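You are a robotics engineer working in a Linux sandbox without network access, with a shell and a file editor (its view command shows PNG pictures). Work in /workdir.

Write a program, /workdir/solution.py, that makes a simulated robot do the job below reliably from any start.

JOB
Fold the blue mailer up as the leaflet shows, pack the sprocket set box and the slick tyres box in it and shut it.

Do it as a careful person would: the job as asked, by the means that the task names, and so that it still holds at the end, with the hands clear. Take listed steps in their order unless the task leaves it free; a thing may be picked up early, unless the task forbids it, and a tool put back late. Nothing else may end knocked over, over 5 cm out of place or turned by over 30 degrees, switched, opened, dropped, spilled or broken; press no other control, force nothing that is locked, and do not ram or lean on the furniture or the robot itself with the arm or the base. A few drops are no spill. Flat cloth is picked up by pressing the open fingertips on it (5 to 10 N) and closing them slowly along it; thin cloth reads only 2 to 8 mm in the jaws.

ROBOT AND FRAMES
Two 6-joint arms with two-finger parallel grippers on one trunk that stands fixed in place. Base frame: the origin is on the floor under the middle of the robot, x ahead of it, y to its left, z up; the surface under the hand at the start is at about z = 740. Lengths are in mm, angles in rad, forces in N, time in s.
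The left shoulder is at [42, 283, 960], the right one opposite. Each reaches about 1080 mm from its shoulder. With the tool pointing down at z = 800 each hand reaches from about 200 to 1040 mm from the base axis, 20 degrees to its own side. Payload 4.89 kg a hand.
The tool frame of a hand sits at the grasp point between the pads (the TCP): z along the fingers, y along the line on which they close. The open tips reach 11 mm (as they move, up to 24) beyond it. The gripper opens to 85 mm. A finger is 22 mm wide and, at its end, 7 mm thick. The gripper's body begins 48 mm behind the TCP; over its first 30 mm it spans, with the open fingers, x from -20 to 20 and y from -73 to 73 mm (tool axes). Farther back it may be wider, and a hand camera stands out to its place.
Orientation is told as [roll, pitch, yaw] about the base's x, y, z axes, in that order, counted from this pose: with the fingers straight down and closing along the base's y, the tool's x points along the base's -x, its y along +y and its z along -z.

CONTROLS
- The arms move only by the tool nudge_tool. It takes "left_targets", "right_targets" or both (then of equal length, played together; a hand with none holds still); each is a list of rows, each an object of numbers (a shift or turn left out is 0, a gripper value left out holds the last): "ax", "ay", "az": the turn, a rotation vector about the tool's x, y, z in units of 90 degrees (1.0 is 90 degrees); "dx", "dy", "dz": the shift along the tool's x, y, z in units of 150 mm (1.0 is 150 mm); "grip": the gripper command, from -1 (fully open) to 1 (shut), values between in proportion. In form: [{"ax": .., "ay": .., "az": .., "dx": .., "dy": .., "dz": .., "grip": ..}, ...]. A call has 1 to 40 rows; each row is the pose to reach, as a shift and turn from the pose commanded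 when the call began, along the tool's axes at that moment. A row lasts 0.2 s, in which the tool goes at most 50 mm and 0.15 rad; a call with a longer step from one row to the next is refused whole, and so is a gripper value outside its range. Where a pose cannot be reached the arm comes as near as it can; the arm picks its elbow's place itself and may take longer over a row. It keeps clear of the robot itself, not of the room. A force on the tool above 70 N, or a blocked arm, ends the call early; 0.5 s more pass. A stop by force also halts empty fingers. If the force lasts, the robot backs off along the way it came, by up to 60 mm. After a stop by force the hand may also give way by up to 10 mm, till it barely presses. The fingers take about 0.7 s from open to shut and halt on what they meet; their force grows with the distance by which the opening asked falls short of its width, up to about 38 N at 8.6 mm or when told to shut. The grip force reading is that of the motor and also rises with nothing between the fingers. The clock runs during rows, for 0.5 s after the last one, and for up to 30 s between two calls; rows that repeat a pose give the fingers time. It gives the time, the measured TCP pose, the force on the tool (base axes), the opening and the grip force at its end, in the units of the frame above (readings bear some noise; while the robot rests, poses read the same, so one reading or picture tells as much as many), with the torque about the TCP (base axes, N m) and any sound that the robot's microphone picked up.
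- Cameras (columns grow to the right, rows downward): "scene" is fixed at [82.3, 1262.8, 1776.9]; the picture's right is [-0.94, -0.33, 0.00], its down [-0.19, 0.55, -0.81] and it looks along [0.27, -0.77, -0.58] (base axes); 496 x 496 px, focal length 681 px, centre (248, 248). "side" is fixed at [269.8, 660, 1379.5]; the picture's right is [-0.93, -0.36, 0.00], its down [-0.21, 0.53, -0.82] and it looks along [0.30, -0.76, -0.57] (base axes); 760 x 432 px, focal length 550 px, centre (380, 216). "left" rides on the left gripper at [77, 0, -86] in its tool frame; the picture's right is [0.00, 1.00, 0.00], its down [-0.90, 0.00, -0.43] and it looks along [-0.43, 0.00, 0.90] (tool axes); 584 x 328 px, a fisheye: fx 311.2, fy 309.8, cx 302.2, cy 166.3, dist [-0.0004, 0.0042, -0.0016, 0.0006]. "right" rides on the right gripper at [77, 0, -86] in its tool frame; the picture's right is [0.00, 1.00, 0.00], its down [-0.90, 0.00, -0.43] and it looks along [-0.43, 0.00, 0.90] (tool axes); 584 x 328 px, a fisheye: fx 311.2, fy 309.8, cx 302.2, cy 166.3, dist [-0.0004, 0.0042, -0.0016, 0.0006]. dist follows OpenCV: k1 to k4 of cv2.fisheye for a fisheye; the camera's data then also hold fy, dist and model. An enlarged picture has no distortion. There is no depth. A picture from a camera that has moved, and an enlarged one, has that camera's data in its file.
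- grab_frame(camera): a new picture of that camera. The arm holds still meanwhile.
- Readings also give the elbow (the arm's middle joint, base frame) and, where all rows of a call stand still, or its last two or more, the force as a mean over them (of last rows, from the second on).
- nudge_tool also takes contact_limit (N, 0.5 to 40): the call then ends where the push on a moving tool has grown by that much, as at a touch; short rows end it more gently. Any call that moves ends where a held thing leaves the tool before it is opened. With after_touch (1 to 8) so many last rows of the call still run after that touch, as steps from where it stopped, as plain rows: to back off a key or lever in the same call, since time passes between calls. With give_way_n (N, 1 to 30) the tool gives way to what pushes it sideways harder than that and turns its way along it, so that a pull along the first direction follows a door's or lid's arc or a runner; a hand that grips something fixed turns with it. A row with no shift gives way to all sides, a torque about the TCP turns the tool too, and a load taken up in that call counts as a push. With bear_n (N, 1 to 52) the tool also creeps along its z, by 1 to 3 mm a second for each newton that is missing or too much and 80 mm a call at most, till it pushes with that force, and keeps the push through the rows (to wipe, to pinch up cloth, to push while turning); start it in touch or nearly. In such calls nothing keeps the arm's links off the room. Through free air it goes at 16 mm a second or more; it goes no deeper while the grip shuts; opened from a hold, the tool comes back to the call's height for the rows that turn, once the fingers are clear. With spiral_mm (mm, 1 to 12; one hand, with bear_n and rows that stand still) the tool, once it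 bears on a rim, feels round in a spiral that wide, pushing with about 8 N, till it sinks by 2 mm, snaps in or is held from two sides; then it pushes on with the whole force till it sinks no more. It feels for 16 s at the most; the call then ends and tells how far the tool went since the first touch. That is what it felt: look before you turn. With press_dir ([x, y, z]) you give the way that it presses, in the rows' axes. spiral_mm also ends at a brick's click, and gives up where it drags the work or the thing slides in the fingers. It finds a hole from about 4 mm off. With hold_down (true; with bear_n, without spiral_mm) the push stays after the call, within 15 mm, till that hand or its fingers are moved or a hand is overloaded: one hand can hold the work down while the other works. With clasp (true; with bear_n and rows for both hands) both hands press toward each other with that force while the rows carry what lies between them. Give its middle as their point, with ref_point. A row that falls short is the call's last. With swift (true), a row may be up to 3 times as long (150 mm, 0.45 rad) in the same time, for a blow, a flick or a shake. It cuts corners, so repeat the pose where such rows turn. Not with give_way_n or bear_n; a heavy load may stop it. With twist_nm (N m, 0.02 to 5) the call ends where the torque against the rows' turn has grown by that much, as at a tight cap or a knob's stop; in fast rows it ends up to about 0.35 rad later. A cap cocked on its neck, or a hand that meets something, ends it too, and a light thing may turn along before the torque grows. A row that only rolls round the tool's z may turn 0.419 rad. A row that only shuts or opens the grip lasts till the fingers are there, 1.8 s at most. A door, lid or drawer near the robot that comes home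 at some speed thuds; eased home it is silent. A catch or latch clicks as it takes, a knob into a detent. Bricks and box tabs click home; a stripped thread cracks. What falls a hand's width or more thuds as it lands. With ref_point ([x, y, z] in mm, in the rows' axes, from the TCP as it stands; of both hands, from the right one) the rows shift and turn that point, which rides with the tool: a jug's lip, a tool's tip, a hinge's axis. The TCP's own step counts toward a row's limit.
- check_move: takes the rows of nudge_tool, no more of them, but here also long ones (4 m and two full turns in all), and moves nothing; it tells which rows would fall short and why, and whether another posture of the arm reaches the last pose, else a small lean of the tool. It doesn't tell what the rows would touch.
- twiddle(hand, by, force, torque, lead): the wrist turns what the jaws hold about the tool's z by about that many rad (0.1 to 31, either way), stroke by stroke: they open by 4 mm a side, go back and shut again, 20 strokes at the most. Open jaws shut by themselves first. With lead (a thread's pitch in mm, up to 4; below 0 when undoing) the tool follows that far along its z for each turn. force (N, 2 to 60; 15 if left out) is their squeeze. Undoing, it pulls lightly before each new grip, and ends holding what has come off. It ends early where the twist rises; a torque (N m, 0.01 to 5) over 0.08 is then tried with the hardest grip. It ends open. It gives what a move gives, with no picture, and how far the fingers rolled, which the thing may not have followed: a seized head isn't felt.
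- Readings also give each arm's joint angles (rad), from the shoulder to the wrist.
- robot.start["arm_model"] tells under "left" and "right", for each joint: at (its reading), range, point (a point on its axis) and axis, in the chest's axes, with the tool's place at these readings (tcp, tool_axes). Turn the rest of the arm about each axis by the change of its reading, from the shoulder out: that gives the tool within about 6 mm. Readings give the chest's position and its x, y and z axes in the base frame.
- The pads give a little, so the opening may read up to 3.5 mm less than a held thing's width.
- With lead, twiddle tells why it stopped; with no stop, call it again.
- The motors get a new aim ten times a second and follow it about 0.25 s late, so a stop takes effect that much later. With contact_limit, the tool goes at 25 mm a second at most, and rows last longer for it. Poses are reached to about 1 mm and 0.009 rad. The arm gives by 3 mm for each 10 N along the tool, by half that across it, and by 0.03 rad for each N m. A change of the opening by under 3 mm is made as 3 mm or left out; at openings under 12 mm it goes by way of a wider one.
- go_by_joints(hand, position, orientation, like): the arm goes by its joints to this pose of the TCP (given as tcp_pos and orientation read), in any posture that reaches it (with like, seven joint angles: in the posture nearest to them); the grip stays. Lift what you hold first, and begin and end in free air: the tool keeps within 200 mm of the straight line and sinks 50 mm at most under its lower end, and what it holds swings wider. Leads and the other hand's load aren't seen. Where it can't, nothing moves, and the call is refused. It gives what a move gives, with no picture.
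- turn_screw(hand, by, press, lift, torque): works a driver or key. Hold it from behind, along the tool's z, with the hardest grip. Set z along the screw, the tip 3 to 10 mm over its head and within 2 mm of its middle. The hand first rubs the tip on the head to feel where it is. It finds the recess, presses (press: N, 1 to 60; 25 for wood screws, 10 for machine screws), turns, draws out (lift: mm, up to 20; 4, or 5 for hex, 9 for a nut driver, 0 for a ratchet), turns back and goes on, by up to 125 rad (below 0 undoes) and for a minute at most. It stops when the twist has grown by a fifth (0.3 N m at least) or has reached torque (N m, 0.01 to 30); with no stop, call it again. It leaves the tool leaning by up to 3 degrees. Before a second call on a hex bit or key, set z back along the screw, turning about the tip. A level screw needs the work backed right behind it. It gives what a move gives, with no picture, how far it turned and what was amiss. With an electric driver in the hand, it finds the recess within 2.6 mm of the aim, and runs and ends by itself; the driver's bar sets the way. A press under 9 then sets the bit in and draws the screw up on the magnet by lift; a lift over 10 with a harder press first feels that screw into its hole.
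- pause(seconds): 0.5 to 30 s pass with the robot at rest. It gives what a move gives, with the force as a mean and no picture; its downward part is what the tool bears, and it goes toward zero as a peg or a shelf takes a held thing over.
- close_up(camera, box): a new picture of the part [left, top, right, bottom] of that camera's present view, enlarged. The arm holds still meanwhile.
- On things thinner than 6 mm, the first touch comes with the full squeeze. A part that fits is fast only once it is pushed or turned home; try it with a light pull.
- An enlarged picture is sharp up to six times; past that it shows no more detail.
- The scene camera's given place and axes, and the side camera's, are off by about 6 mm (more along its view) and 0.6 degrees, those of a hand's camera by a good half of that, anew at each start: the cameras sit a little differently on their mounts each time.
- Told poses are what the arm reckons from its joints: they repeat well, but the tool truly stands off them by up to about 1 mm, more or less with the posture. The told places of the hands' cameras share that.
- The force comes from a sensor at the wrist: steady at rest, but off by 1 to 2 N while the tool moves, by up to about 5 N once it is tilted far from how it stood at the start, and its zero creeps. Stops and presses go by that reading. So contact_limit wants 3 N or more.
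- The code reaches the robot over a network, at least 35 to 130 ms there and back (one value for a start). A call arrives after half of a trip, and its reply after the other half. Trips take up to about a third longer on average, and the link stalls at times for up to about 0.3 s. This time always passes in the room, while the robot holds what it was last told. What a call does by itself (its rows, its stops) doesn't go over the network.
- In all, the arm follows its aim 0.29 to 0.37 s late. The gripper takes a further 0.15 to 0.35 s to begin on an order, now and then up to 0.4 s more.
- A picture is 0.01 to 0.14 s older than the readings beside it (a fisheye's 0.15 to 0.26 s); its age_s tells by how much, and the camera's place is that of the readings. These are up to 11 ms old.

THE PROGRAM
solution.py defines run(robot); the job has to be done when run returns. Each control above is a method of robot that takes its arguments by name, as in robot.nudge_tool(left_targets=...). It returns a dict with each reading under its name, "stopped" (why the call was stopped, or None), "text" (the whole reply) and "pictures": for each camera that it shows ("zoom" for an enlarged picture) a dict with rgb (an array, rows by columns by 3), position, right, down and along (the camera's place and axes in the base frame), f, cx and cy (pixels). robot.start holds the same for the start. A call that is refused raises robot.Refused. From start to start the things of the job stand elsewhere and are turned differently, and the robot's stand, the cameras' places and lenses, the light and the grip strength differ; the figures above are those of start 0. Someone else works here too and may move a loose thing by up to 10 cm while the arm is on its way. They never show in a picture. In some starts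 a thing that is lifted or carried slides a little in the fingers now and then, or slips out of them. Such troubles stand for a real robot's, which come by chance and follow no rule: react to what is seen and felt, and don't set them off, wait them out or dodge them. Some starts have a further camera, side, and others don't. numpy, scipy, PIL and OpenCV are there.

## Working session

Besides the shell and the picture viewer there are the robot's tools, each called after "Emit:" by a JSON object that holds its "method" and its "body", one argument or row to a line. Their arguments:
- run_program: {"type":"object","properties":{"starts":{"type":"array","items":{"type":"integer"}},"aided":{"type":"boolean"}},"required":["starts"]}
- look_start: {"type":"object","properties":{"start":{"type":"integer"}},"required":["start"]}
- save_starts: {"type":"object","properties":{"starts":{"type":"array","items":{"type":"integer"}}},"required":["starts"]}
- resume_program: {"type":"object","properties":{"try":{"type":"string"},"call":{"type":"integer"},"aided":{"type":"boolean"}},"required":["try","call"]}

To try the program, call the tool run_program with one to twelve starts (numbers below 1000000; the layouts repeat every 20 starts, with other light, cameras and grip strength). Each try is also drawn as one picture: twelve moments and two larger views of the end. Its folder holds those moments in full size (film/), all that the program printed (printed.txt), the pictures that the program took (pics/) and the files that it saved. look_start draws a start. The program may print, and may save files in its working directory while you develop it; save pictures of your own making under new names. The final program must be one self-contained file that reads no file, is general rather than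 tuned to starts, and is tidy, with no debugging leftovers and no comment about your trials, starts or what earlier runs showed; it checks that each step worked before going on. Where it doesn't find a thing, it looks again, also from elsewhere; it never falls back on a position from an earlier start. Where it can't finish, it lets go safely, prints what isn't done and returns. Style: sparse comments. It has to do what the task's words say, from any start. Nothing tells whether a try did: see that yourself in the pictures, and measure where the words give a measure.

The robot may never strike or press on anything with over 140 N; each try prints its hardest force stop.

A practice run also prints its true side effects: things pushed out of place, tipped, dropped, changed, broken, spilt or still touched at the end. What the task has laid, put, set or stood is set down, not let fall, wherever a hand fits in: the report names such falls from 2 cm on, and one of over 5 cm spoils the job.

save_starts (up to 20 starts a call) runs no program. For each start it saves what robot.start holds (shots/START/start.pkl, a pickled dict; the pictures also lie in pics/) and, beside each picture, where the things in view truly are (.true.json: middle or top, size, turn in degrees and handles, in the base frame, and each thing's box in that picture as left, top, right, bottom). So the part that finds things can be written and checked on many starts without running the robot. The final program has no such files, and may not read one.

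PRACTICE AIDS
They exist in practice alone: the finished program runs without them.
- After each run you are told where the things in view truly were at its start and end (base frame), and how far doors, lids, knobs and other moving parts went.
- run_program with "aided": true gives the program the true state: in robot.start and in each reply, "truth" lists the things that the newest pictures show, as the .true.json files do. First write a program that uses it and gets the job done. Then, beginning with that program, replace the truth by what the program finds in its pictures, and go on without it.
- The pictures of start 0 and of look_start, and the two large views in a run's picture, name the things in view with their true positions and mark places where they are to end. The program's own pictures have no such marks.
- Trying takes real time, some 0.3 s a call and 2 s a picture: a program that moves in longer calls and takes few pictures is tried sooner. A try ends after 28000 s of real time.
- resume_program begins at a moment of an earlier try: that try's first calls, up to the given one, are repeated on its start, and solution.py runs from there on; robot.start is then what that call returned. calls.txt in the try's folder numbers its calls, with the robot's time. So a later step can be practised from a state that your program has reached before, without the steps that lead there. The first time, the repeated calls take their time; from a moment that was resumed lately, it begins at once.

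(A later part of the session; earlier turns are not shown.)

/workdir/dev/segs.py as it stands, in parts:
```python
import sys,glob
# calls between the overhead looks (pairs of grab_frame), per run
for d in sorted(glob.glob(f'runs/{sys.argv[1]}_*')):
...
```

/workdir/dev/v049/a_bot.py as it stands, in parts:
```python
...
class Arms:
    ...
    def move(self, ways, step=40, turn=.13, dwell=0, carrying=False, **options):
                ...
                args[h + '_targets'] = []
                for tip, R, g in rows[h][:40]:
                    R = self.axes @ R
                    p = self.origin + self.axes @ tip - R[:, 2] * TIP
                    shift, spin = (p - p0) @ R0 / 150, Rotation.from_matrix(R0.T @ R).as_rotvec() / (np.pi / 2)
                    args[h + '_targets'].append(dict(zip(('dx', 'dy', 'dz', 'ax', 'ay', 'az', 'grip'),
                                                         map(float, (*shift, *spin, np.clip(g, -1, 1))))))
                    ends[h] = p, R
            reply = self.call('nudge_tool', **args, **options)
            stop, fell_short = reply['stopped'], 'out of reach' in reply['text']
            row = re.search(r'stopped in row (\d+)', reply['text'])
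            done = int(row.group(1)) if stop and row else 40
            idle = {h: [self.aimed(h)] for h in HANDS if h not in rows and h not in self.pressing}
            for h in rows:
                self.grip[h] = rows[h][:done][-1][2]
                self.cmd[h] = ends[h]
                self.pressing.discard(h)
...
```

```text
truly, at the end (base frame, mm): blue mailer middle [391.0, -74.0, 741.0], turned -97.0 degrees; sprocket set box middle [300.0, 240.0, 749.0], turned 2.0 degrees; blue mailer inside top [395.0, -75.0, 743.0], turned -97.0 degrees; slick tyres box middle [455.0, -304.0, 749.0], turned 134.0 degrees; blue mailer right lid wing middle [432.0, -175.0, 854.0], turned to -0.1 degrees (shut 90.0, open 0.0); blue mailer left lid wing middle [456.0, 13.0, 854.0], turned to -0.0 degrees (shut 90.0, open 0.0); blue mailer tuck flap middle [446.0, -81.0, 932.0], turned to 0.0 degrees (shut 90.0, open 0.0); blue mailer left wall top middle [401.0, 5.0, 804.0], turned to 93.1 degrees (shut 90.0, open 0.0); blue mailer right wall top middle [381.0, -154.0, 804.0], turned to 94.4 degrees (shut 90.0, open 0.0); blue mailer lid middle [444.0, -81.0, 854.0], turned to -0.7 degrees (shut 90.0, open 0.0); blue mailer right back ear middle [410.0, -157.0, 772.0], turned to 89.4 degrees (shut 90.0, open 0.0); blue mailer left outer wall middle [401.0, 9.0, 773.0], turned to 89.6 degrees (shut 90.0, open 0.0); blue mailer left back ear middle [430.0, 2.0, 772.0], turned to 89.4 degrees (shut 90.0, open 0.0); blue mailer right outer wall middle [381.0, -157.0, 773.0], turned to 89.6 degrees (shut 90.0, open 0.0); blue mailer left inner wall middle [401.0, 2.0, 773.0], turned to 86.3 degrees (shut 90.0, open 0.0); blue mailer right inner wall middle [381.0, -150.0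, 773.0], turned to 84.9 degrees (shut 90.0, open 0.0)
truly, parts that move: blue mailer right inner wall turns from 90 (shut) to 0 (open) degrees: -0 at the start, -0 to 108.4 on the way, 84.9 at the end; blue mailer tuck flap turns from 90 (shut) to 0 (open) degrees: -0 at the start, -0 to -0 on the way, 0 at the end; blue mailer right wall top turns from 90 (shut) to 0 (open) degrees: -0 at the start, -1.3 to 97.6 on the way, 94.4 at the end; blue mailer right outer wall turns from 90 (shut) to 0 (open) degrees: -0 at the start, -0 to 90.4 on the way, 89.6 at the end; blue mailer right front ear turns from 90 (shut) to 0 (open) degrees: -0 at the start, -37.5 to 157.5 on the way, 89.4 at the end; blue mailer lid turns from 90 (shut) to 0 (open) degrees: -0 at the start, -4.9 to 4.1 on the way, -0.7 at the end; blue mailer right lid wing turns from 90 (shut) to 0 (open) degrees: 0 at the start, -0.1 to 0.4 on the way, -0.1 at the end; blue mailer right back ear turns from 90 (shut) to 0 (open) degrees: 0 at the start, -18.4 to 160.7 on the way, 89.4 at the end
Packing the sprocket set box: a pose is out of reach
Packing the sprocket set box: a pose is out of reach
Packing the sprocket set box: a pose is out of reach
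Packing the sprocket set box: a pose is out of reach
Stopped: Packing the sprocket set box did not work. Not done: packing the boxes, shutting the mailer.

start 84133: the program ran to its end; ended at 548 s after 250 calls; force stops 0; side effects: none; picture: runs/049_start84133/film.png
truly, at the start (base frame, mm): blue mailer middle [451.0, -15.0, 741.0], turned -83.0 degrees; sprocket set box middle [577.0, 275.0, 749.0], turned 129.0 degrees; blue mailer inside top [455.0, -14.0, 743.0], turned -83.0 degrees; slick tyres box middle [509.0, -392.0, 749.0], turned 1.0 degrees; blue mailer right inner wall middle [474.0, -197.0, 741.0], turned to -0.0 degrees (shut 90.0, open 0.0); blue mailer right back ear middle [544.0, -106.0, 741.0], turned to 0.0 degrees (shut 90.0, open 0.0); blue mailer right lid wing middle [626.0, -88.0, 741.0], turned to 0.0 degrees (shut 90.0, open 0.0); blue mailer right wall top middle [469.0, -163.0, 741.0], turned to -0.0 degrees (shut 90.0, open 0.0); blue mailer left lid wing middle [602.0, 100.0, 741.0], turned to 0.0 degrees (shut 90.0, open 0.0); blue mailer left back ear middle [519.0, 97.0, 741.0], turned to 0.0 degrees (shut 90.0, open 0.0); blue mailer right outer wall middle [465.0, -129.0, 741.0], turned to -0.0 degrees (shut 90.0, open 0.0); blue mailer left inner wall middle [428.0, 168.0, 741.0], turned to -0.0 degrees (shut 90.0, open 0.0); blue mailer left wall top middle [432.0, 134.0, 741.0], turned to -0.0 degrees (shut 90.0, open 0.0); blue mailer left outer wall middle [436.0, 99.0, 741.0], turned to -0.0 degrees (shut 90.0, open 0.0); mailer leaflet middle [872.0, -47.0, 873.0], turned -84.0 degrees; blue mailer lid middle [614.0, 6.0, 741.0], turned to -0.0 degrees (shut 90.0, open 0.0)
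truly, at the end (base frame, mm): blue mailer middle [449.0, -11.0, 741.0], turned -88.0 degrees; sprocket set box middle [460.0, -46.0, 752.0], turned -178.0 degrees; blue mailer inside top [453.0, -11.0, 743.0], turned -88.0 degrees; slick tyres box middle [455.0, 24.0, 752.0], turned 2.0 degrees; blue mailer right wall top middle [451.0, -91.0, 804.0], turned to 94.1 degrees (shut 90.0, open 0.0); blue mailer left wall top middle [446.0, 69.0, 804.0], turned to 93.4 degrees (shut 90.0, open 0.0); blue mailer right outer wall middle [451.0, -94.0, 773.0], turned to 89.6 degrees (shut 90.0, open 0.0); blue mailer right back ear middle [479.0, -90.0, 771.0], turned to 89.9 degrees (shut 90.0, open 0.0); blue mailer left back ear middle [475.0, 70.0, 771.0], turned to 89.5 degrees (shut 90.0, open 0.0); blue mailer right lid wing middle [452.0, -81.0, 779.0], turned to 94.4 degrees (shut 90.0, open 0.0); blue mailer left outer wall middle [446.0, 73.0, 773.0], turned to 89.6 degrees (shut 90.0, open 0.0); blue mailer left lid wing middle [448.0, 60.0, 779.0], turned to 93.3 degrees (shut 90.0, open 0.0); blue mailer right inner wall middle [451.0, -87.0, 773.0], turned to 85.3 degrees (shut 90.0, open 0.0); blue mailer left inner wall middle [447.0, 65.0, 773.0], turned to 85.9 degrees (shut 90.0, open 0.0); blue mailer right front ear middle [422.0, -92.0, 772.0], turned to 89.7 degrees (shut 90.0, open 0.0); blue mailer left front ear middle [417.0, 68.0, 772.0], turned to 89.5 degrees (shut 90.0, open 0.0)
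truly, parts that move: blue mailer right inner wall turns from 90 (shut) to 0 (open) degrees: -0 at the start, -0 to 108.5 on the way, 85.3 at the end; blue mailer right back ear turns from 90 (shut) to 0 (open) degrees: 0 at the start, -15.7 to 161.5 on the way, 89.9 at the end; blue mailer right lid wing turns from 90 (shut) to 0 (open) degrees: 0 at the start, -0.2 to 162.2 on the way, 94.4 at the end; blue mailer right wall top turns from 90 (shut) to 0 (open) degrees: -0 at the start, -1.4 to 96.8 on the way, 94.1 at the end; blue mailer left lid wing turns from 90 (shut) to 0 (open) degrees: 0 at the start, -0.2 to 160.8 on the way, 93.3 at the end; blue mailer left back ear turns from 90 (shut) to 0 (open) degrees: 0 at the start, -15.7 to 151.3 on the way, 89.5 at the end; blue mailer right outer wall turns from 90 (shut) to 0 (open) degrees: -0 at the start, -0 to 90.5 on the way, 89.6 at the end; blue mailer left inner wall turns from 90 (shut) to 0 (open) degrees: -0 at the start, -0 to 108.1 on the way, 85.9 at the end
The mailer is folded, packed and shut.
```

View /workdir/runs/049_start84012/film.png

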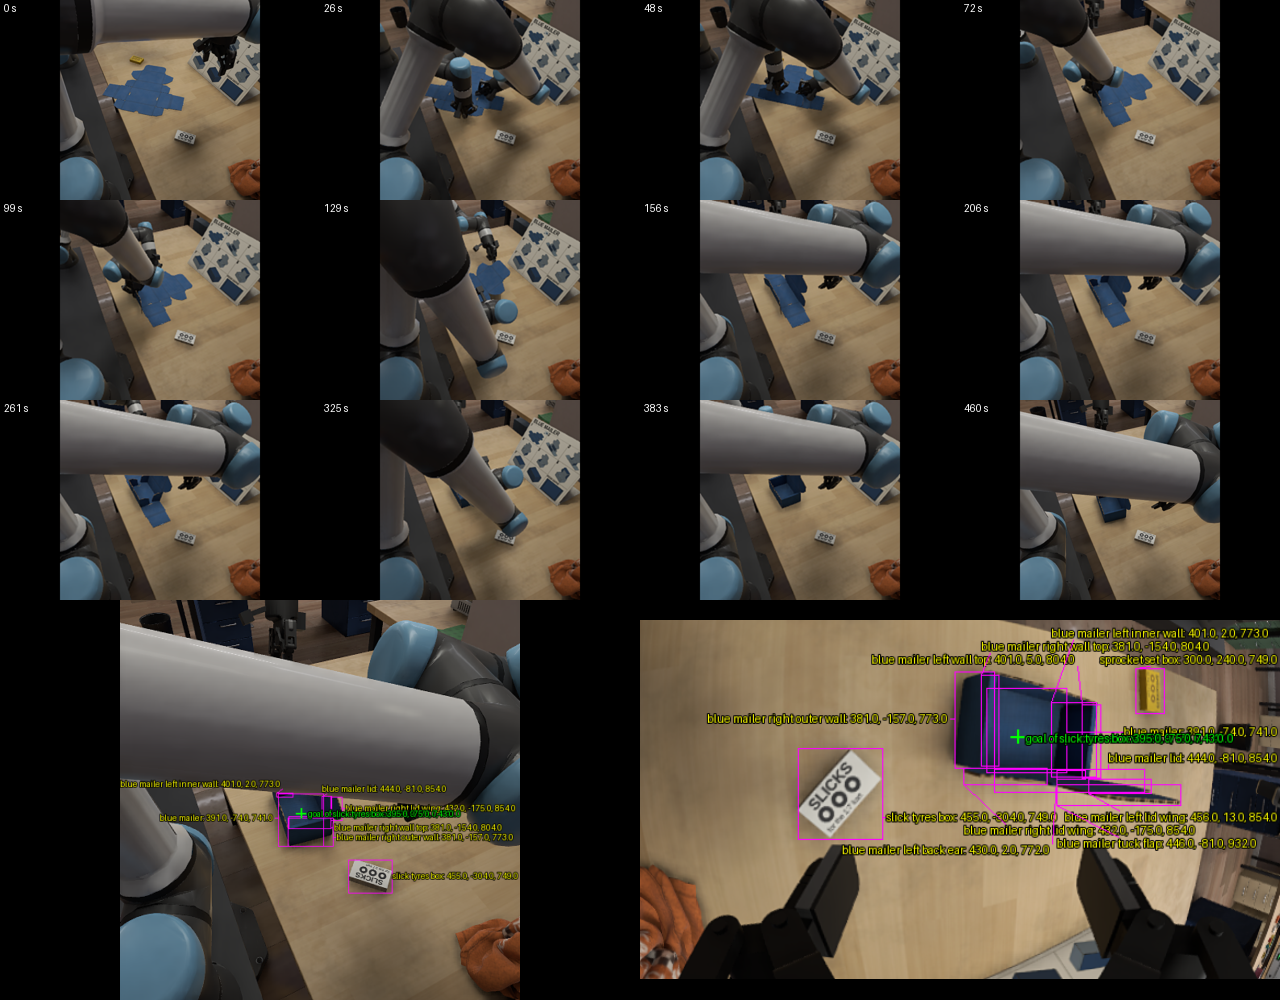

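```bash
cd /workdir && ls runs/049_start84012 runs/049_start84012/film; cat runs/049_start84012/printed.txt; cat dev/segs.py dev/pics.py; python3 dev/segs.py 049 | cut -c1-400; sed -n '165,227p' runs/049_start84012/calls.txt | tr '\n' ';' | sed 's/nudge_tool/N/g; s/grab_frame/G/g; s/ s / /g'
```

```text
runs/049_start84012:
calls.txt
film
film.png
pics
printed.txt
solution.py

runs/049_start84012/film:
00_0s.png
01_26s.png
02_48s.png
03_72s.png
04_99s.png
05_129s.png
06_156s.png
07_206s.png
08_261s.png
09_325s.png
10_383s.png
11_460s.png
Packing the sprocket set box: a pose is out of reach
Packing the sprocket set box: a pose is out of reach
Packing the sprocket set box: a pose is out of reach
Packing the sprocket set box: a pose is out of reach
Stopped: Packing the sprocket set box did not work. Not done: packing the boxes, shutting the mailer.
import sys,glob
# calls between the overhead looks (pairs of grab_frame), per run
for d in sorted(glob.glob(f'runs/{sys.argv[1]}_*')):
    L=[l.split() for l in open(d+'/calls.txt')]
    out=[];n=0;i=0
    while i<len(L):
        if L[i][3]=='grab_frame':
            k=0
            while i<len(L) and L[i][3]=='grab_frame': k+=1;i+=1
            out.append(f'{n}'+('|' if k>1 else ','));n=0
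        else: n+=1;i+=1
    print(d[-8:],''.join(out))
import sys,cv2,numpy as np,glob
d=glob.glob('/workdir/runs/'+sys.argv[1]+'*')[0]
ims=[]
for n in sys.argv[2:]:
    f=glob.glob(f'{d}/pics/{int(n):03d}_*.png')[0]
    im=cv2.imread(f); cv2.putText(im,f.split('/')[-1],(4,16),0,.55,(0,255,255),2); ims.append(cv2.resize(im,(584,328)))
while len(ims)%3: ims.append(ims[0]*0)
cv2.imwrite('/workdir/tmp/sheet.png',np.vstack([np.hstack(ims[i:i+3]) for i in range(0,len(ims),3)]))
art83002 1|1|1|2|15|1,8|1,29|1,15|1,15|1,23|1,24|2,4,6|2,4|2,4,6|1,15|1,11|1,13|
art83123 1|1|1|2|15|1,8|1,18|14|1,15|1,15|1,23|1,23|2,4,3|4|2,4,3|4|2,4,6|4|2,4,6|1,15|1,11|1,13|
art83244 1|1|2|15|1,8|1,29|1,15|1,15|1,23|1,23|2,4,3|4|2,4,6|2,4,6|1,15|1,11|1,13|
art83365 1|1|1|2|15|1,8|1,29|1,15|1,15|1,23|1,24|2,4,6|2,4,6|1,15|1,11|1,13|
art83486 1|1|1|2|15|1,8|1,29|1,15|1,15|1,23|1,23|2,4,6|2,4,6|1,15|1,11|1,13|
art83507 1|1|1|2|15|1,8|1,29|1,15|1,15|1,23|1,23|2,4,6|2,4,6|1,15|1,11|1,13|
art83628 1|1|1|2|15|1,8|1,29|1,15|1,15|1,23|1,23|1|1|2,4,6|2,4,6|1,15|1,11|1,13|
art83749 1|1|1|2|15|1,8|1,29|1,15|1,15|1,23|1,23|2,4,6|2,4,6|1,15|1,11|1,13|
art83870 1|1|1|2|15|1,8|1,29|1,15|1,15|1,23|1,23|2,4,6|2,4,6|1,15|1,11|1,13|
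art83991 1|1|1|2|15|1,8|1,29|1,15|1,15|1,23|1,25|2,4,6|2,4,6|1,15|1,11|1,13|
art84012 1|1|1|2|15|1,8|1,29|1,15|1,15|1,23|1,23|2,4,7|1|2,1,1,4|2,4|2,4|2,4|
art84133 1|1|1|2|15|1,8|1,29|1,15|1,15|1,23|1,23|2,4,6|2,4,6|1,15|1,11|1,13|
165 372.2 N;166 372.2 G;167 372.3 G;168 376.2 N;169 377.8 N;170 377.8 G;171 379.0 N;172 380.7 N;173 383.2 N;174 385.8 N;175 385.8 G;176 388.6 N;177 389.8 N;178 392.5 N;179 396.7 N;180 398.6 N;181 400.3 N;182 402.4 N;183 402.5 G;184 402.5 G;185 404.6 N;186 404.6 G;187 404.6 G;188 407.5 N;189 409.0 N;190 409.0 G;191 410.6 N;192 410.6 G;193 412.1 N;194 412.1 G;195 413.3 N;196 414.9 N;197 418.2 N;198 420.3 N;199 420.3 G;200 420.4 G;201 423.3 N;202 424.8 N;203 424.9 G;204 426.1 N;205 427.6 N;206 430.9 N;207 433.1 N;208 433.1 G;209 433.1 G;210 436.8 N;211 438.3 N;212 438.4 G;213 439.6 N;214 441.3 N;215 444.6 N;216 446.7 N;217 446.8 G;218 446.8 G;219 450.5 N;220 452.0 N;221 452.1 G;222 453.3 N;223 454.8 N;224 458.1 N;225 460.3 N;226 460.3 G;227 460.4 G;
```

```bash
cd /workdir && python3 dev/pics.py 049_start84012 166 167 170 175 183 184 186 187 190 && cat tmp/off.py; sed -n '1,/^def fit_box/p' dev/b_see.py
```

```text
def span(u0, u1, v0, v1):
    return [(u0, v0), (u1, v0), (u1, v1), (u0, v1)]


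def dense(outline):
    p = np.array(outline, float)
    legs = [np.linspace(a, b, max(1, round(np.linalg.norm(b - a) / 5)), endpoint=False) for a, b in zip(p, np.roll(p, -1, 0))]
    return np.pad(np.vstack(legs), ((0, 0), (0, 1)))


def blank():
    """For each panel: its parent, a point on its crease, the axis that folds it up and its outline."""
    def both(half):
        return half + [(-u, v) for u, v in half[::-1]]
    panels = {'base': (None, 51.5 * V, -U, span(-83.2, 83.2, -51.5, 51.5)),
              'front wall': ('base', -51.5 * V, -U, both([(80.5, -51.5), (80.5, -114), (11, -114), (8, -106), (3, -103)])),
              'back wall': ('base', 51.5 * V, U, span(-80.5, 80.5, 51.5, 114.5)),
              'lid': ('back wall', 114.5 * V, U, span(-72, 72, 114.5, 214)),
              'tuck flap': ('lid', 214 * V, U, both([(67, 214), (67, 248), (64, 259), (56, 267), (45, 270)]))}
    ear_shape = [(80, 54.5), (123, 54.5), (127, 59), (127, 96), (102, 111), (80, 112)]
    for s in (-1, 1):
        side = hand(s) + ' '
        for name, parent, u, outline in (
                ('front ear', 'front wall', 80, [(u, -v) for u, v in ear_shape]),
                ('back ear', 'back wall', 80, ear_shape),
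                ('wing', 'lid', 72, [(72, 117), (82, 119), (95, 126), (110, 140), (125, 159), (125, 188), (72, 207)]),
                ('outer wall', 'base', 83.2, span(83.2, 146.3, -53, 53)),
                ('wall top', side + 'outer wall', 146.3, span(146.3, 153, -49, 49)),
                ('inner wall', side + 'wall top', 153, [(153, -49), (213.7, -45.5), (213.7, 45.5), (153, 49)])):
            panels[side + name] = parent, s * u * U, -s * V, [(s * u, v) for u, v in outline]
    return {name: (*panel[:3], dense(panel[3])) for name, panel in panels.items()}


PANELS = blank()


def mailer_faces(pose, angles, eye):
    """The outline of each panel's face toward the eye."""
    placed, faces = {None: (rot(W, pose[2]), vec(pose[0], pose[1], TABLE_Z + 1.5))}, []
    for name, (parent, point, axis, outline) in PANELS.items():
        R, p = placed[parent]
        if angles.get(name):
            R, p = R @ rot(axis, angles[name]), p + R @ point
            p = p - R @ point
        placed[name] = R, p
        faces.append(outline @ R.T + p + 1.5 * R[:, 2] * np.tanh((eye - p - R @ outline[0]) @ R[:, 2] / 20))
    return faces


def box_faces(pose, size, floor):
    ring = np.array(span(-.5, .5, -.5, .5)) * size[:2] @ rot(W, pose[2])[:2, :2].T + pose[:2]
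    low, top = (np.c_[ring, [TABLE_Z + floor + z] * 4] for z in (0, size[2]))
    return [top] + [np.array([low[k - 1], low[k], top[k], top[k - 1]]) for k in range(4)]


def shadow(points, eye):
    """Where the lines of sight through the points meet the table."""
    return eye[:2] + (points - eye)[:, :2] * ((eye[2] - TABLE_Z) / (eye[2] - points[:, 2:]))


class View:
    """A hand camera's picture, laid onto the table's plane and sorted by colour."""
    MM, N = 1.5, 660

    def __init__(self, picture, mount, middle):
        self.picture, self.mount, self.corner = picture, mount, np.array(middle[:2]) - self.MM * self.N / 2
        self.eye, self.axes = self.camera(mount)
        self.grid = np.stack(np.meshgrid(*[np.arange(self.N) * self.MM] * 2), -1) + self.corner
        q = self.rays(self.grid)
        r = np.hypot(q[..., 0], q[..., 1]) + 1e-9
        t = np.arctan2(r, q[..., 2])
        if picture.get('model') == 'fisheye':
            t = t * np.polyval([*picture['dist'][::-1], 1], t * t)
        else:
            t = np.tan(np.minimum(t, 1.5))
        x = picture['cx'] - .5 + picture['f'] * t * q[..., 0] / r
        y = picture['cy'] - .5 + picture.get('fy', picture['f']) * t * q[..., 1] / r
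        rgb = picture['rgb'].astype(np.float32)
        self.seen = (x > 1) & (y > 1) & (x < rgb.shape[1] - 2) & (y < rgb.shape[0] - 2)
        warm = self.warmth(rgb)
        wood = np.median(rgb[(warm > .08) & (warm < .42) & (rgb[..., 1] > 50)], 0)
        rgb = cv2.remap(rgb * np.float32(vec(200, 165, 120) / wood), np.float32(x), np.float32(y), cv2.INTER_LINEAR)
        rgb = cv2.GaussianBlur(rgb, (0, 0), .8)
        warm = self.warmth(rgb)
        self.blue = self.seen & (warm < -.07)
        self.yellow = self.seen & (warm > .35) & (rgb[..., 1] > .66 * rgb[..., 0])
        self.wood = self.seen & (warm > .13) & ~self.yellow
        self.white = self.seen & (abs(warm - .03) < .1) & (rgb[..., 1] > 85)

    @staticmethod
    def warmth(rgb):
        return (rgb[..., 0] - rgb[..., 2]) / (rgb[..., 0] + rgb[..., 2] + 20)

    def camera(self, mount):
        axes = np.c_[self.picture['right'], self.picture['down'], self.picture['along']]
        return self.picture['position'] + axes @ mount[:3], axes @ Rotation.from_rotvec(np.radians(mount[3:])).as_matrix()

    def rays(self, xy):
        return (np.insert(xy, 2, TABLE_Z, -1) - self.eye) @ self.axes

    def rim(self):
        """Lines of sight to the places where blue ends on the table."""
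        blue = cv2.morphologyEx(np.uint8(self.blue), cv2.MORPH_OPEN, np.ones((3, 3)))
        edge = cv2.morphologyEx(blue, cv2.MORPH_GRADIENT, cv2.getStructuringElement(cv2.MORPH_CROSS, (3, 3))) > 0
        return self.rays(self.grid[edge & (cv2.dilate(np.uint8(self.wood), np.ones((7, 7))) > 0)][::3])

    def draw(self, faces):
        mask = np.zeros((self.N, self.N), np.uint8)
        for face in faces:
            cv2.fillPoly(mask, [np.int32((shadow(face, self.eye) - self.corner) / self.MM * 16)], 1, shift=4)
        return mask

    def slide(self, score, shape, reach, coarse=1):
        """The sum of score under the shape, for each shift of it up to reach."""
        x, y, w, h = cv2.boundingRect(np.uint8(shape != 0))
        k = int(reach / self.MM / coarse) * coarse
        w, h = w + -w % coarse, h + -h % coarse
        parts = np.pad(score, (k, k + coarse))[y:y + h + 2 * k, x:x + w + 2 * k], np.pad(shape, (0, coarse))[y:y + h, x:x + w]
        parts = [cv2.resize(np.float32(p), None, fx=1 / coarse, fy=1 / coarse, interpolation=cv2.INTER_AREA) for p in parts]
        return cv2.matchTemplate(*parts, cv2.TM_CCORR) * coarse ** 2


def search(views, scores, shape, pose, reach, turns, coarse):
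    """The shift and turn of the pose at which the shape gathers the highest score."""
    best = -np.inf, pose
    for turn in turns:
        tried = pose + W * turn
        total = sum(v.slide(score, shape(v, tried), reach, coarse) for v, score in zip(views, scores))
        _, top, _, at = cv2.minMaxLoc(cv2.GaussianBlur(total, (0, 0), 1))
        if top > best[0]:
            best = top, tried + vec(*(np.array(at) - len(total) // 2) * View.MM * coarse, 0)
    return best


def settle(views, model, start, spread, gates):
    """Fits x so that the outline of model(x) = (pose, angles, each view's mount) lies on the blue rims."""
    rims = [v.rim() for v in views]

    def laid(x):
        pose, angles, mounts = model(x)
        for view, rim, mount in zip(views, rims, mounts):
            eye, axes = view.camera(mount)
            yield shadow(eye + rim @ axes.T, eye), mailer_faces(pose, angles, eye), eye

    def pair(view, seen, faces, eye, gate):
        outlines, mask = [shadow(f, eye) for f in faces], view.draw(faces)
        along = np.vstack([np.roll(o, -1, 0) - np.roll(o, 1, 0) for o in outlines])
        normals, points = along[:, ::-1] * (1, -1) / (np.linalg.norm(along, axis=1)[:, None] + 1e-9), np.vstack(outlines)
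        sides = [np.clip(np.rint((points + normals * d - view.corner) / view.MM), 0, view.N - 1).astype(int) for d in (-3, 3)]
        outer = np.flatnonzero(mask[sides[0][:, 1], sides[0][:, 0]] != mask[sides[1][:, 1], sides[1][:, 0]])
        distance, nearest = cKDTree(points[outer]).query(seen)
        near = np.flatnonzero(distance < gate + 2)
        return near, outer[nearest[near]], normals[outer[nearest[near]]]

    def gaps(x):
        return np.concatenate([((seen[i] - shadow(np.vstack(faces)[j], eye)) * n).sum(1)
                               for (seen, faces, eye), (i, j, n) in zip(laid(x), pairs)])
    x, prior = np.array(start, float), np.diag(40 / np.square(spread))
    for gate in gates:
        pairs = [pair(view, *lay, gate) for view, lay in zip(views, laid(x))]
        r = gaps(x)
        J = np.array([gaps(x + d) - r for d in np.eye(len(x)) * .01]) / .01
        weighted = J / (1 + (3 * r / gate) ** 2)
        x = x - np.linalg.solve(weighted @ J.T + prior, weighted @ r + prior @ (x - start))
    return x


def fit_mailer(views, pose, angles, reach=130, turns=range(-35, 36, 7)):
    """Gives the blue area that the fit explains, the share that it gets wrong, the pose and the angles."""
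    scores = [1.15 * v.blue - .85 * v.wood - .15 * v.seen for v in views]
    free = ('front wall', 'back wall', 'lid', 'tuck flap')
    angles = {**dict.fromkeys(free, 0), **angles}

    def gain(angles):
        return sum(score[v.draw(mailer_faces(pose, angles, v.eye)) > 0].sum() for v, score in zip(views, scores))

    def shape(view, p):
        return view.draw(mailer_faces(p, angles, view.eye))
    pose = search(views, scores, shape, pose, reach, turns, 3)[1]
    if angles['back wall'] > 40:
        for panel, most in (('back wall', 20), ('lid', 8), ('back wall', 8)):
            angles = max(({**angles, panel: angles[panel] + d} for d in range(-most, most + 1, 4)), key=gain)
            pose = search(views, scores, shape, pose, 24, (-3, 0, 3), 2)[1]

    def model(x):
        return x[:3], {**angles, **dict(zip(free, x[3:]))}, [v.mount for v in views]
    x = settle(views, model, [*pose, *[angles[k] for k in free]], [50, 50, 20, 5, 5, 5, 5], (20, 14, 10, 7, 5, 4, 4))
    pose, angles = model(x)[:2]
    right, wrong = 1, 0
    for view in views:
        mask = shape(view, pose)
        right += view.blue[mask > 0].sum()
        wrong += view.wood[mask > 0].sum() + view.blue[cv2.dilate(mask, np.ones((41, 41))) > mask].sum()
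    return gain(angles) * View.MM ** 2, wrong / right, pose, angles


def fit_box(views, name, pose, reach, floor=0):Traceback (most recent call last):
  File "/workdir/dev/pics.py", line 5, in <module>
    f=glob.glob(f'{d}/pics/{int(n):03d}_*.png')[0]
      ~~~~~~~~~~~~~~~~~~~~~~~~~~~~~~~~~~~~~~~~~^^^
IndexError: list index out of range
```

View /workdir/tmp/sheet.png

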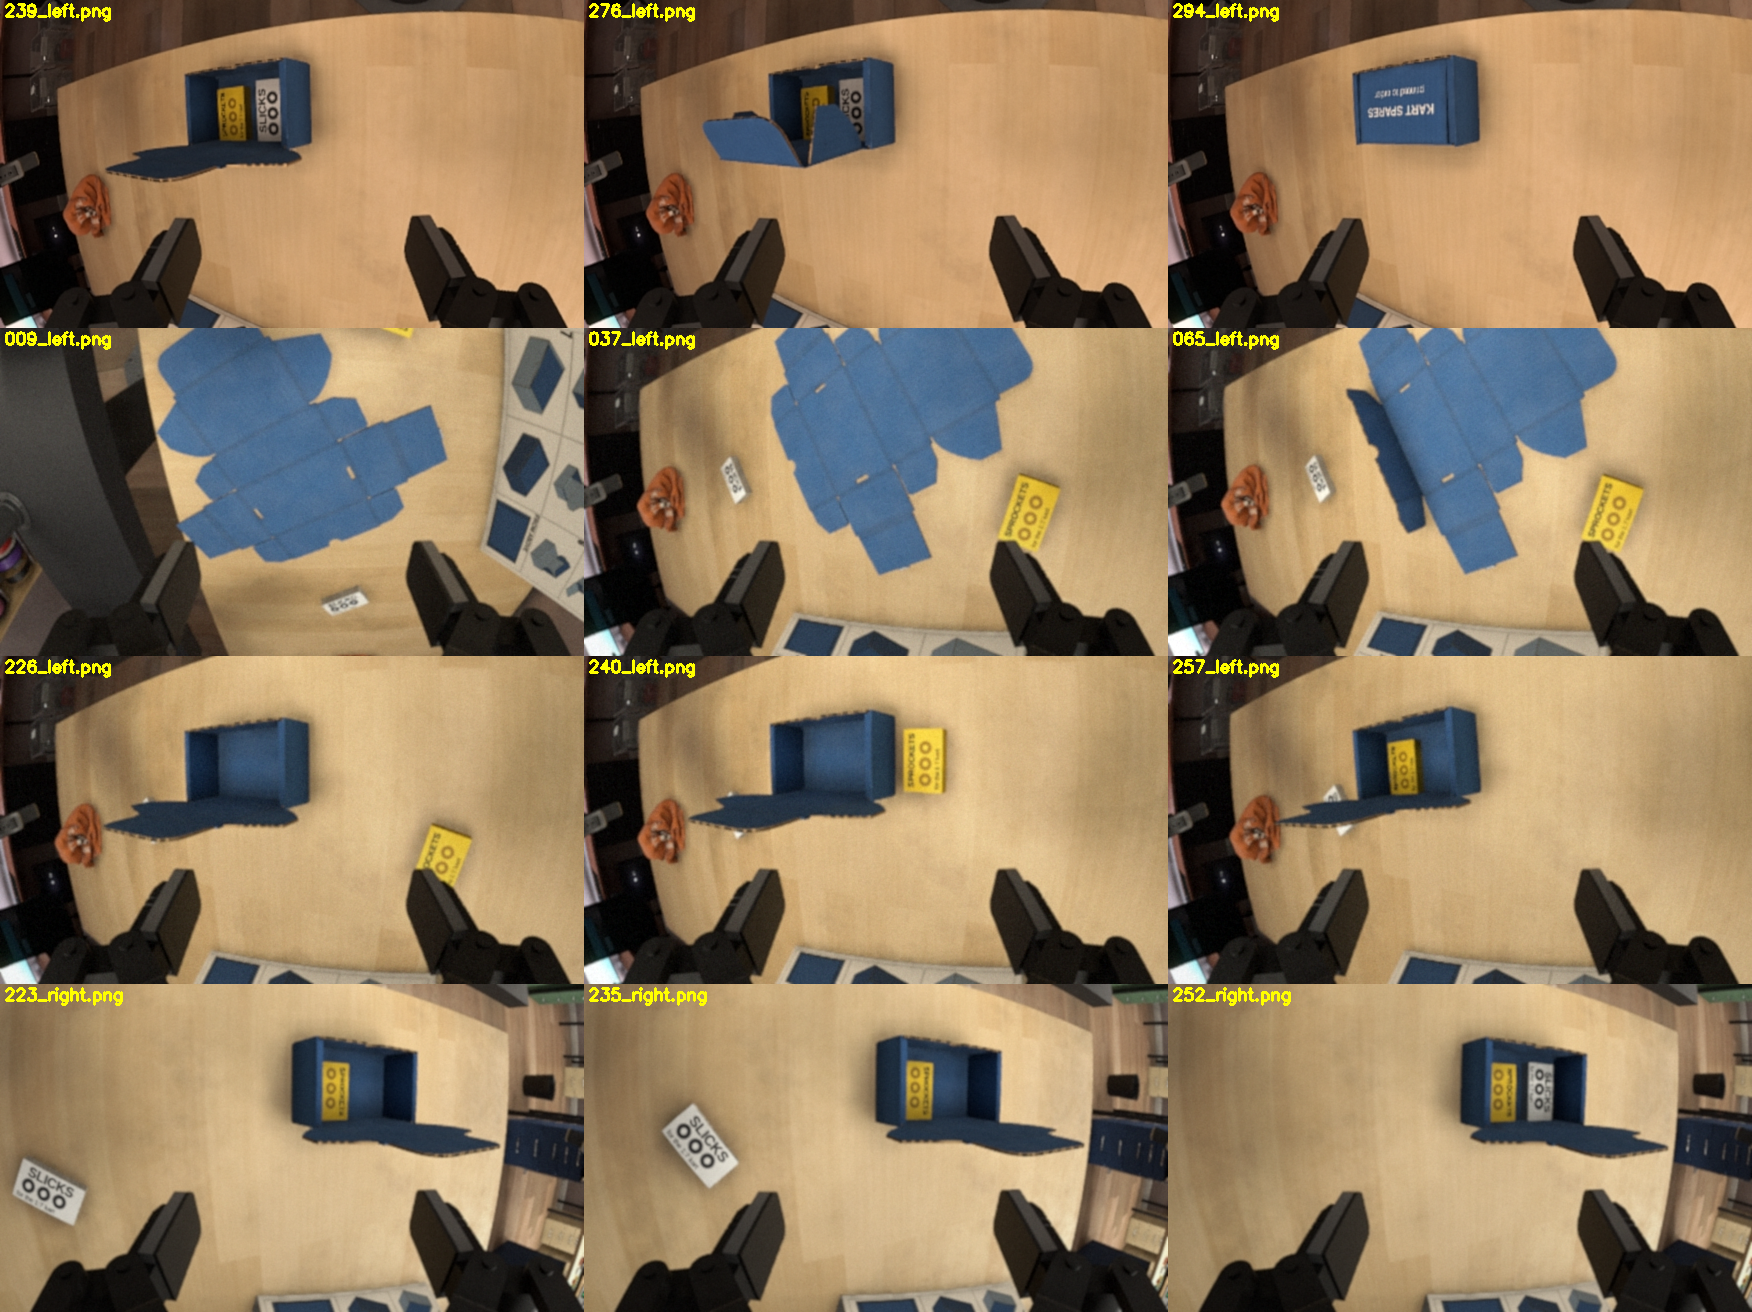

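```bash
cd /workdir && ls runs/049_start84012/pics | grep png | tr '\n' ' '; cat tmp/off.py
```

```text
000_left.png 000_right.png 000_scene.png 000_side.png 002_left.png 003_right.png 005_left.png 006_right.png 009_left.png 010_right.png 014_left.png 015_right.png 037_left.png 038_right.png 041_left.png 053_left.png 054_right.png 057_left.png 096_left.png 097_right.png 099_left.png 119_left.png 120_right.png 122_right.png 141_left.png 142_right.png 145_right.png 172_left.png 173_right.png 175_left.png 202_left.png 203_right.png 206_left.png 212_right.png 220_left.png 221_right.png 224_left.png 225_right.png 228_left.png 230_left.png 232_left.png 237_left.png 238_right.png 241_left.png 247_left.png 248_right.png 251_left.png 256_left.png 257_right.png 261_left.png 266_left.png 267_right.png """python3 tmp/off.py RUN : replays a run's replies through the present solution's vision (no moves are checked)"""
import sys,pickle,glob,os,time,numpy as np
os.chdir('/workdir/tmp'); G={}; exec(open('/workdir/solution.py').read(),G)
def load(run):
    f=open(glob.glob(f'/workdir/runs/{run}*')[0]+'/replies.pkl','rb'); R=[]
    while True:
        try: R.append(pickle.load(f))
        except EOFError: return R
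```

```bash
cd /workdir && python3 dev/pics.py 049_start84012 202 203 206 212 220 221 224 225 228
```

```text
(no output)
```

View /workdir/tmp/sheet.png

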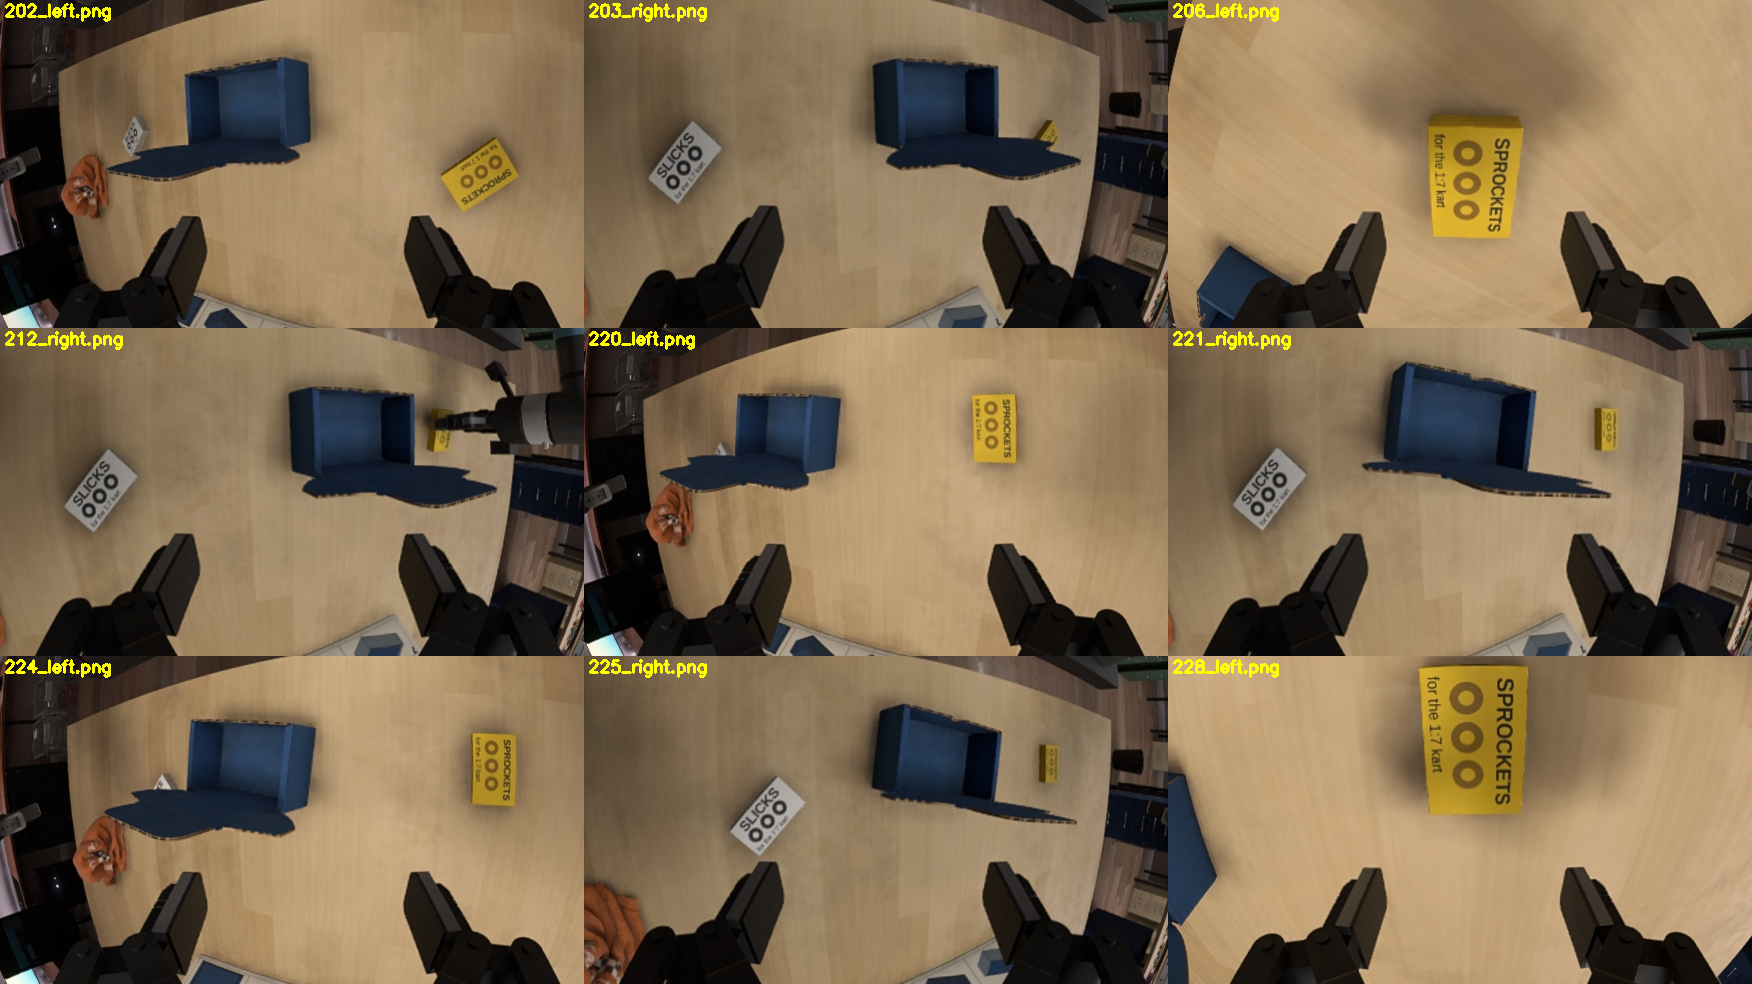

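```bash
cd /workdir && sed -n '/^def back_wall/,/^def ears/p' dev/c_fold.py; sed -n '/^def take_front/,/^def back_wall/p' dev/c_fold.py | head -90; grep -n "^def " dev/c_fold.py; sed -n '44,85p' runs/049_start83123/calls.txt | tr '\n' ';' | sed 's/nudge_tool/N/g; s/grab_frame/G/g; s/ s / /g'; ls runs/049_start83123/pics | grep png | tr '\n' ' '; ls runs/049_start83123/film
```

```text
def back_wall(a, s):
    """The hand on side s gets under the lid and folds the back wall far over; the other holds a side wall down."""
    h, hold, R = hand(s), hand(-s), astride(-s, 45)

    def at(angle, radius, u, az, tilt, clear=0):
        return on_panel(vec(s * u, 51.5, 1.5), V, angle, radius, aim(90 - s * (90 - az), tilt), clear)

    def go_under():
        a.go(h, (vec(s * 220, 200, 80), aim(90 - s * 82, 50), 1), (vec(s * 110, 226, 15),), (vec(s * 56, 226, 15),),
             at(31, 178, 53, 6, 57, 7), step=25); rep(a, 'under', h)

    def hold_down(above):
        a.go(hold, (vec(-s * 155, 0, 41 + above), R, grip(76)))
        a.press(hold, (-s * 148, 0), R, 76, above=above); rep(a, 'held', hold)
    if a.angles['back wall'] < 14:
        crease_back(a, s)
        go_under()
        leave_front(a, -s)
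        hold_down(9)
    else:
        hold_down(60)
        go_under()
    a.go(h, at(40, 175, 55, 10, 62, 6), at(52, 165, 56, 22, 68, 2), step=22); rep(a, 'a52', h)
    a.go(h, at(57, 130, 58, 30, 68), at(64, 100, 58, 34, 66), step=18); rep(a, 'a64', h)
    a.go(h, at(76, 85, 58, 34, 60), at(90, 76, 58, 30, 54), step=18); rep(a, 'a90', *HANDS)
    a.go(h, at(108, 66, 58, 20, 46), at(125, 58, 55, 8, 40), at(153, 54, 52, 0, 36), step=10)
    a.pause(5); rep(a, 'over', *HANDS)
    a.go(h, at(125, 58, 55, 8, 40), at(105, 66, 58, 20, 46), at(86, 76, 64, 28, 54), at(68, 80, 70, 30, 62),
         (vec(s * 150, 105, 90), aim(90 - s * 75, 55)), (vec(s * 210, 60, 110), lean(s, 45)), step=25)
    a.lift_off(hold, 90)


def ear(a, s, k, wall):
    """Folds in the ear on side s of the front (k = -1) or back (k = 1) wall."""
    h = hand(s)
    R, z = (lean(s, 53), 21) if k > 0 else (lean(s, 20), 33)
    cw, sw = cs(wall)
    inward = vec(0, -k * sw, cw)

    def at(angle):
        c, t = cs(angle)
        n = s * U * t - inward * c
        p = vec(s * 80, k * (51.5 + z * cw), 0) + (s * U * c + inward * t) * 34 + n * 1.5 + corner(R, n)
        clear_of_wing = k > 0 > angle
        return (vec(s * 117 if clear_of_wing else p[0], p[1], z),)
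    v = at(-50)[0][1]
    a.go(h, (vec(s * 165, v, 70), R, 1), (vec(s * 140, v, z + 4),), at(-50), step=35)
    a.go(h, *map(at, (-25, 0, 25, 50, 75, 100, 125, 145, 160)), step=12, dwell=4.4); rep(a, 'ear', *HANDS)
    a.go(h, at(130), at(100), at(75), (vec(s * 112, k * 12, z + 2),), (vec(s * 165, k * 12, 50),), step=25)


def ears(a, s):
3:def lean(s, tilt):
7:def astride(s, tilt):
12:def on_panel(hinge, out, angle, radius, R, clear=0):
19:def holding_side(a):
27:def front_wall(a):
57:def pinch_front(a, s, u, R):
68:def bear_down(a, h):
72:def leave_front(a, s):
79:def square_up(a, s, goal):
96:def crease_back(a, s):
116:def back_wall(a, s):
148:def ear(a, s, k, wall):
167:def ears(a, s):
176:def lid_hold(s, wall, lid=0):
183:def take_lid(a, s, wall):
196:def stand_lid(a, s, *by_way_of):
202:def leave_lid(a, s):
209:def outer_wall(a, s):
226:def over(s, outer, gap, z, tilt=0):
232:def roll(a, s):
240:def raise_again(a, s):
247:def lock(a, s):
269:def side_wall(a, s):
44 85.7 G;45 87.3 N;46 88.9 N;47 90.5 N;48 93.0 N;49 96.9 N;50 97.9 N;51 99.5 N;52 101.0 N;53 108.0 N;54 109.5 N;55 110.8 N;56 115.2 N;57 116.8 N;58 118.1 N;59 120.2 N;60 123.4 N;61 126.3 N;62 130.0 N;63 130.1 G;64 130.2 G;65 134.9 N;66 135.8 N;67 140.0 N;68 141.5 N;69 147.5 N;70 149.1 N;71 150.8 N;72 152.4 N;73 154.7 N;74 160.3 pause;75 164.3 N;76 165.7 N;77 167.7 N;78 171.2 N;79 171.3 G;80 171.4 G;81 176.6 N;82 176.7 G;83 178.4 N;84 179.9 N;85 181.5 N;000_left.png 000_right.png 000_scene.png 000_side.png 002_left.png 003_right.png 005_left.png 006_right.png 009_left.png 010_right.png 014_left.png 015_right.png 037_left.png 038_right.png 041_right.png 053_left.png 054_right.png 056_right.png 082_left.png 083_right.png 102_left.png 103_right.png 105_right.png 125_left.png 126_right.png 128_left.png 147_left.png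 148_right.png 151_left.png 178_left.png 179_right.png 181_right.png 208_left.png 209_right.png 212_left.png 217_right.png 222_left.png 223_right.png 228_left.png 229_right.png 232_left.png 238_right.png 242_left.png 243_right.png 248_left.png 249_right.png 253_left.png 258_right.png 265_left.png 266_right.png 272_left.png 273_right.png 276_right.png 281_left.png 289_left.png 290_right.png 292_left.png 309_left.png 310_right.png 313_right.png 325_left.png 326_right.png 329_right.png 343_left.png 344_right.png 00_0s.png
01_24s.png
02_53s.png
03_86s.png
04_115s.png
05_148s.png
06_196s.png
07_248s.png
08_310s.png
09_409s.png
10_507s.png
11_628s.png
```

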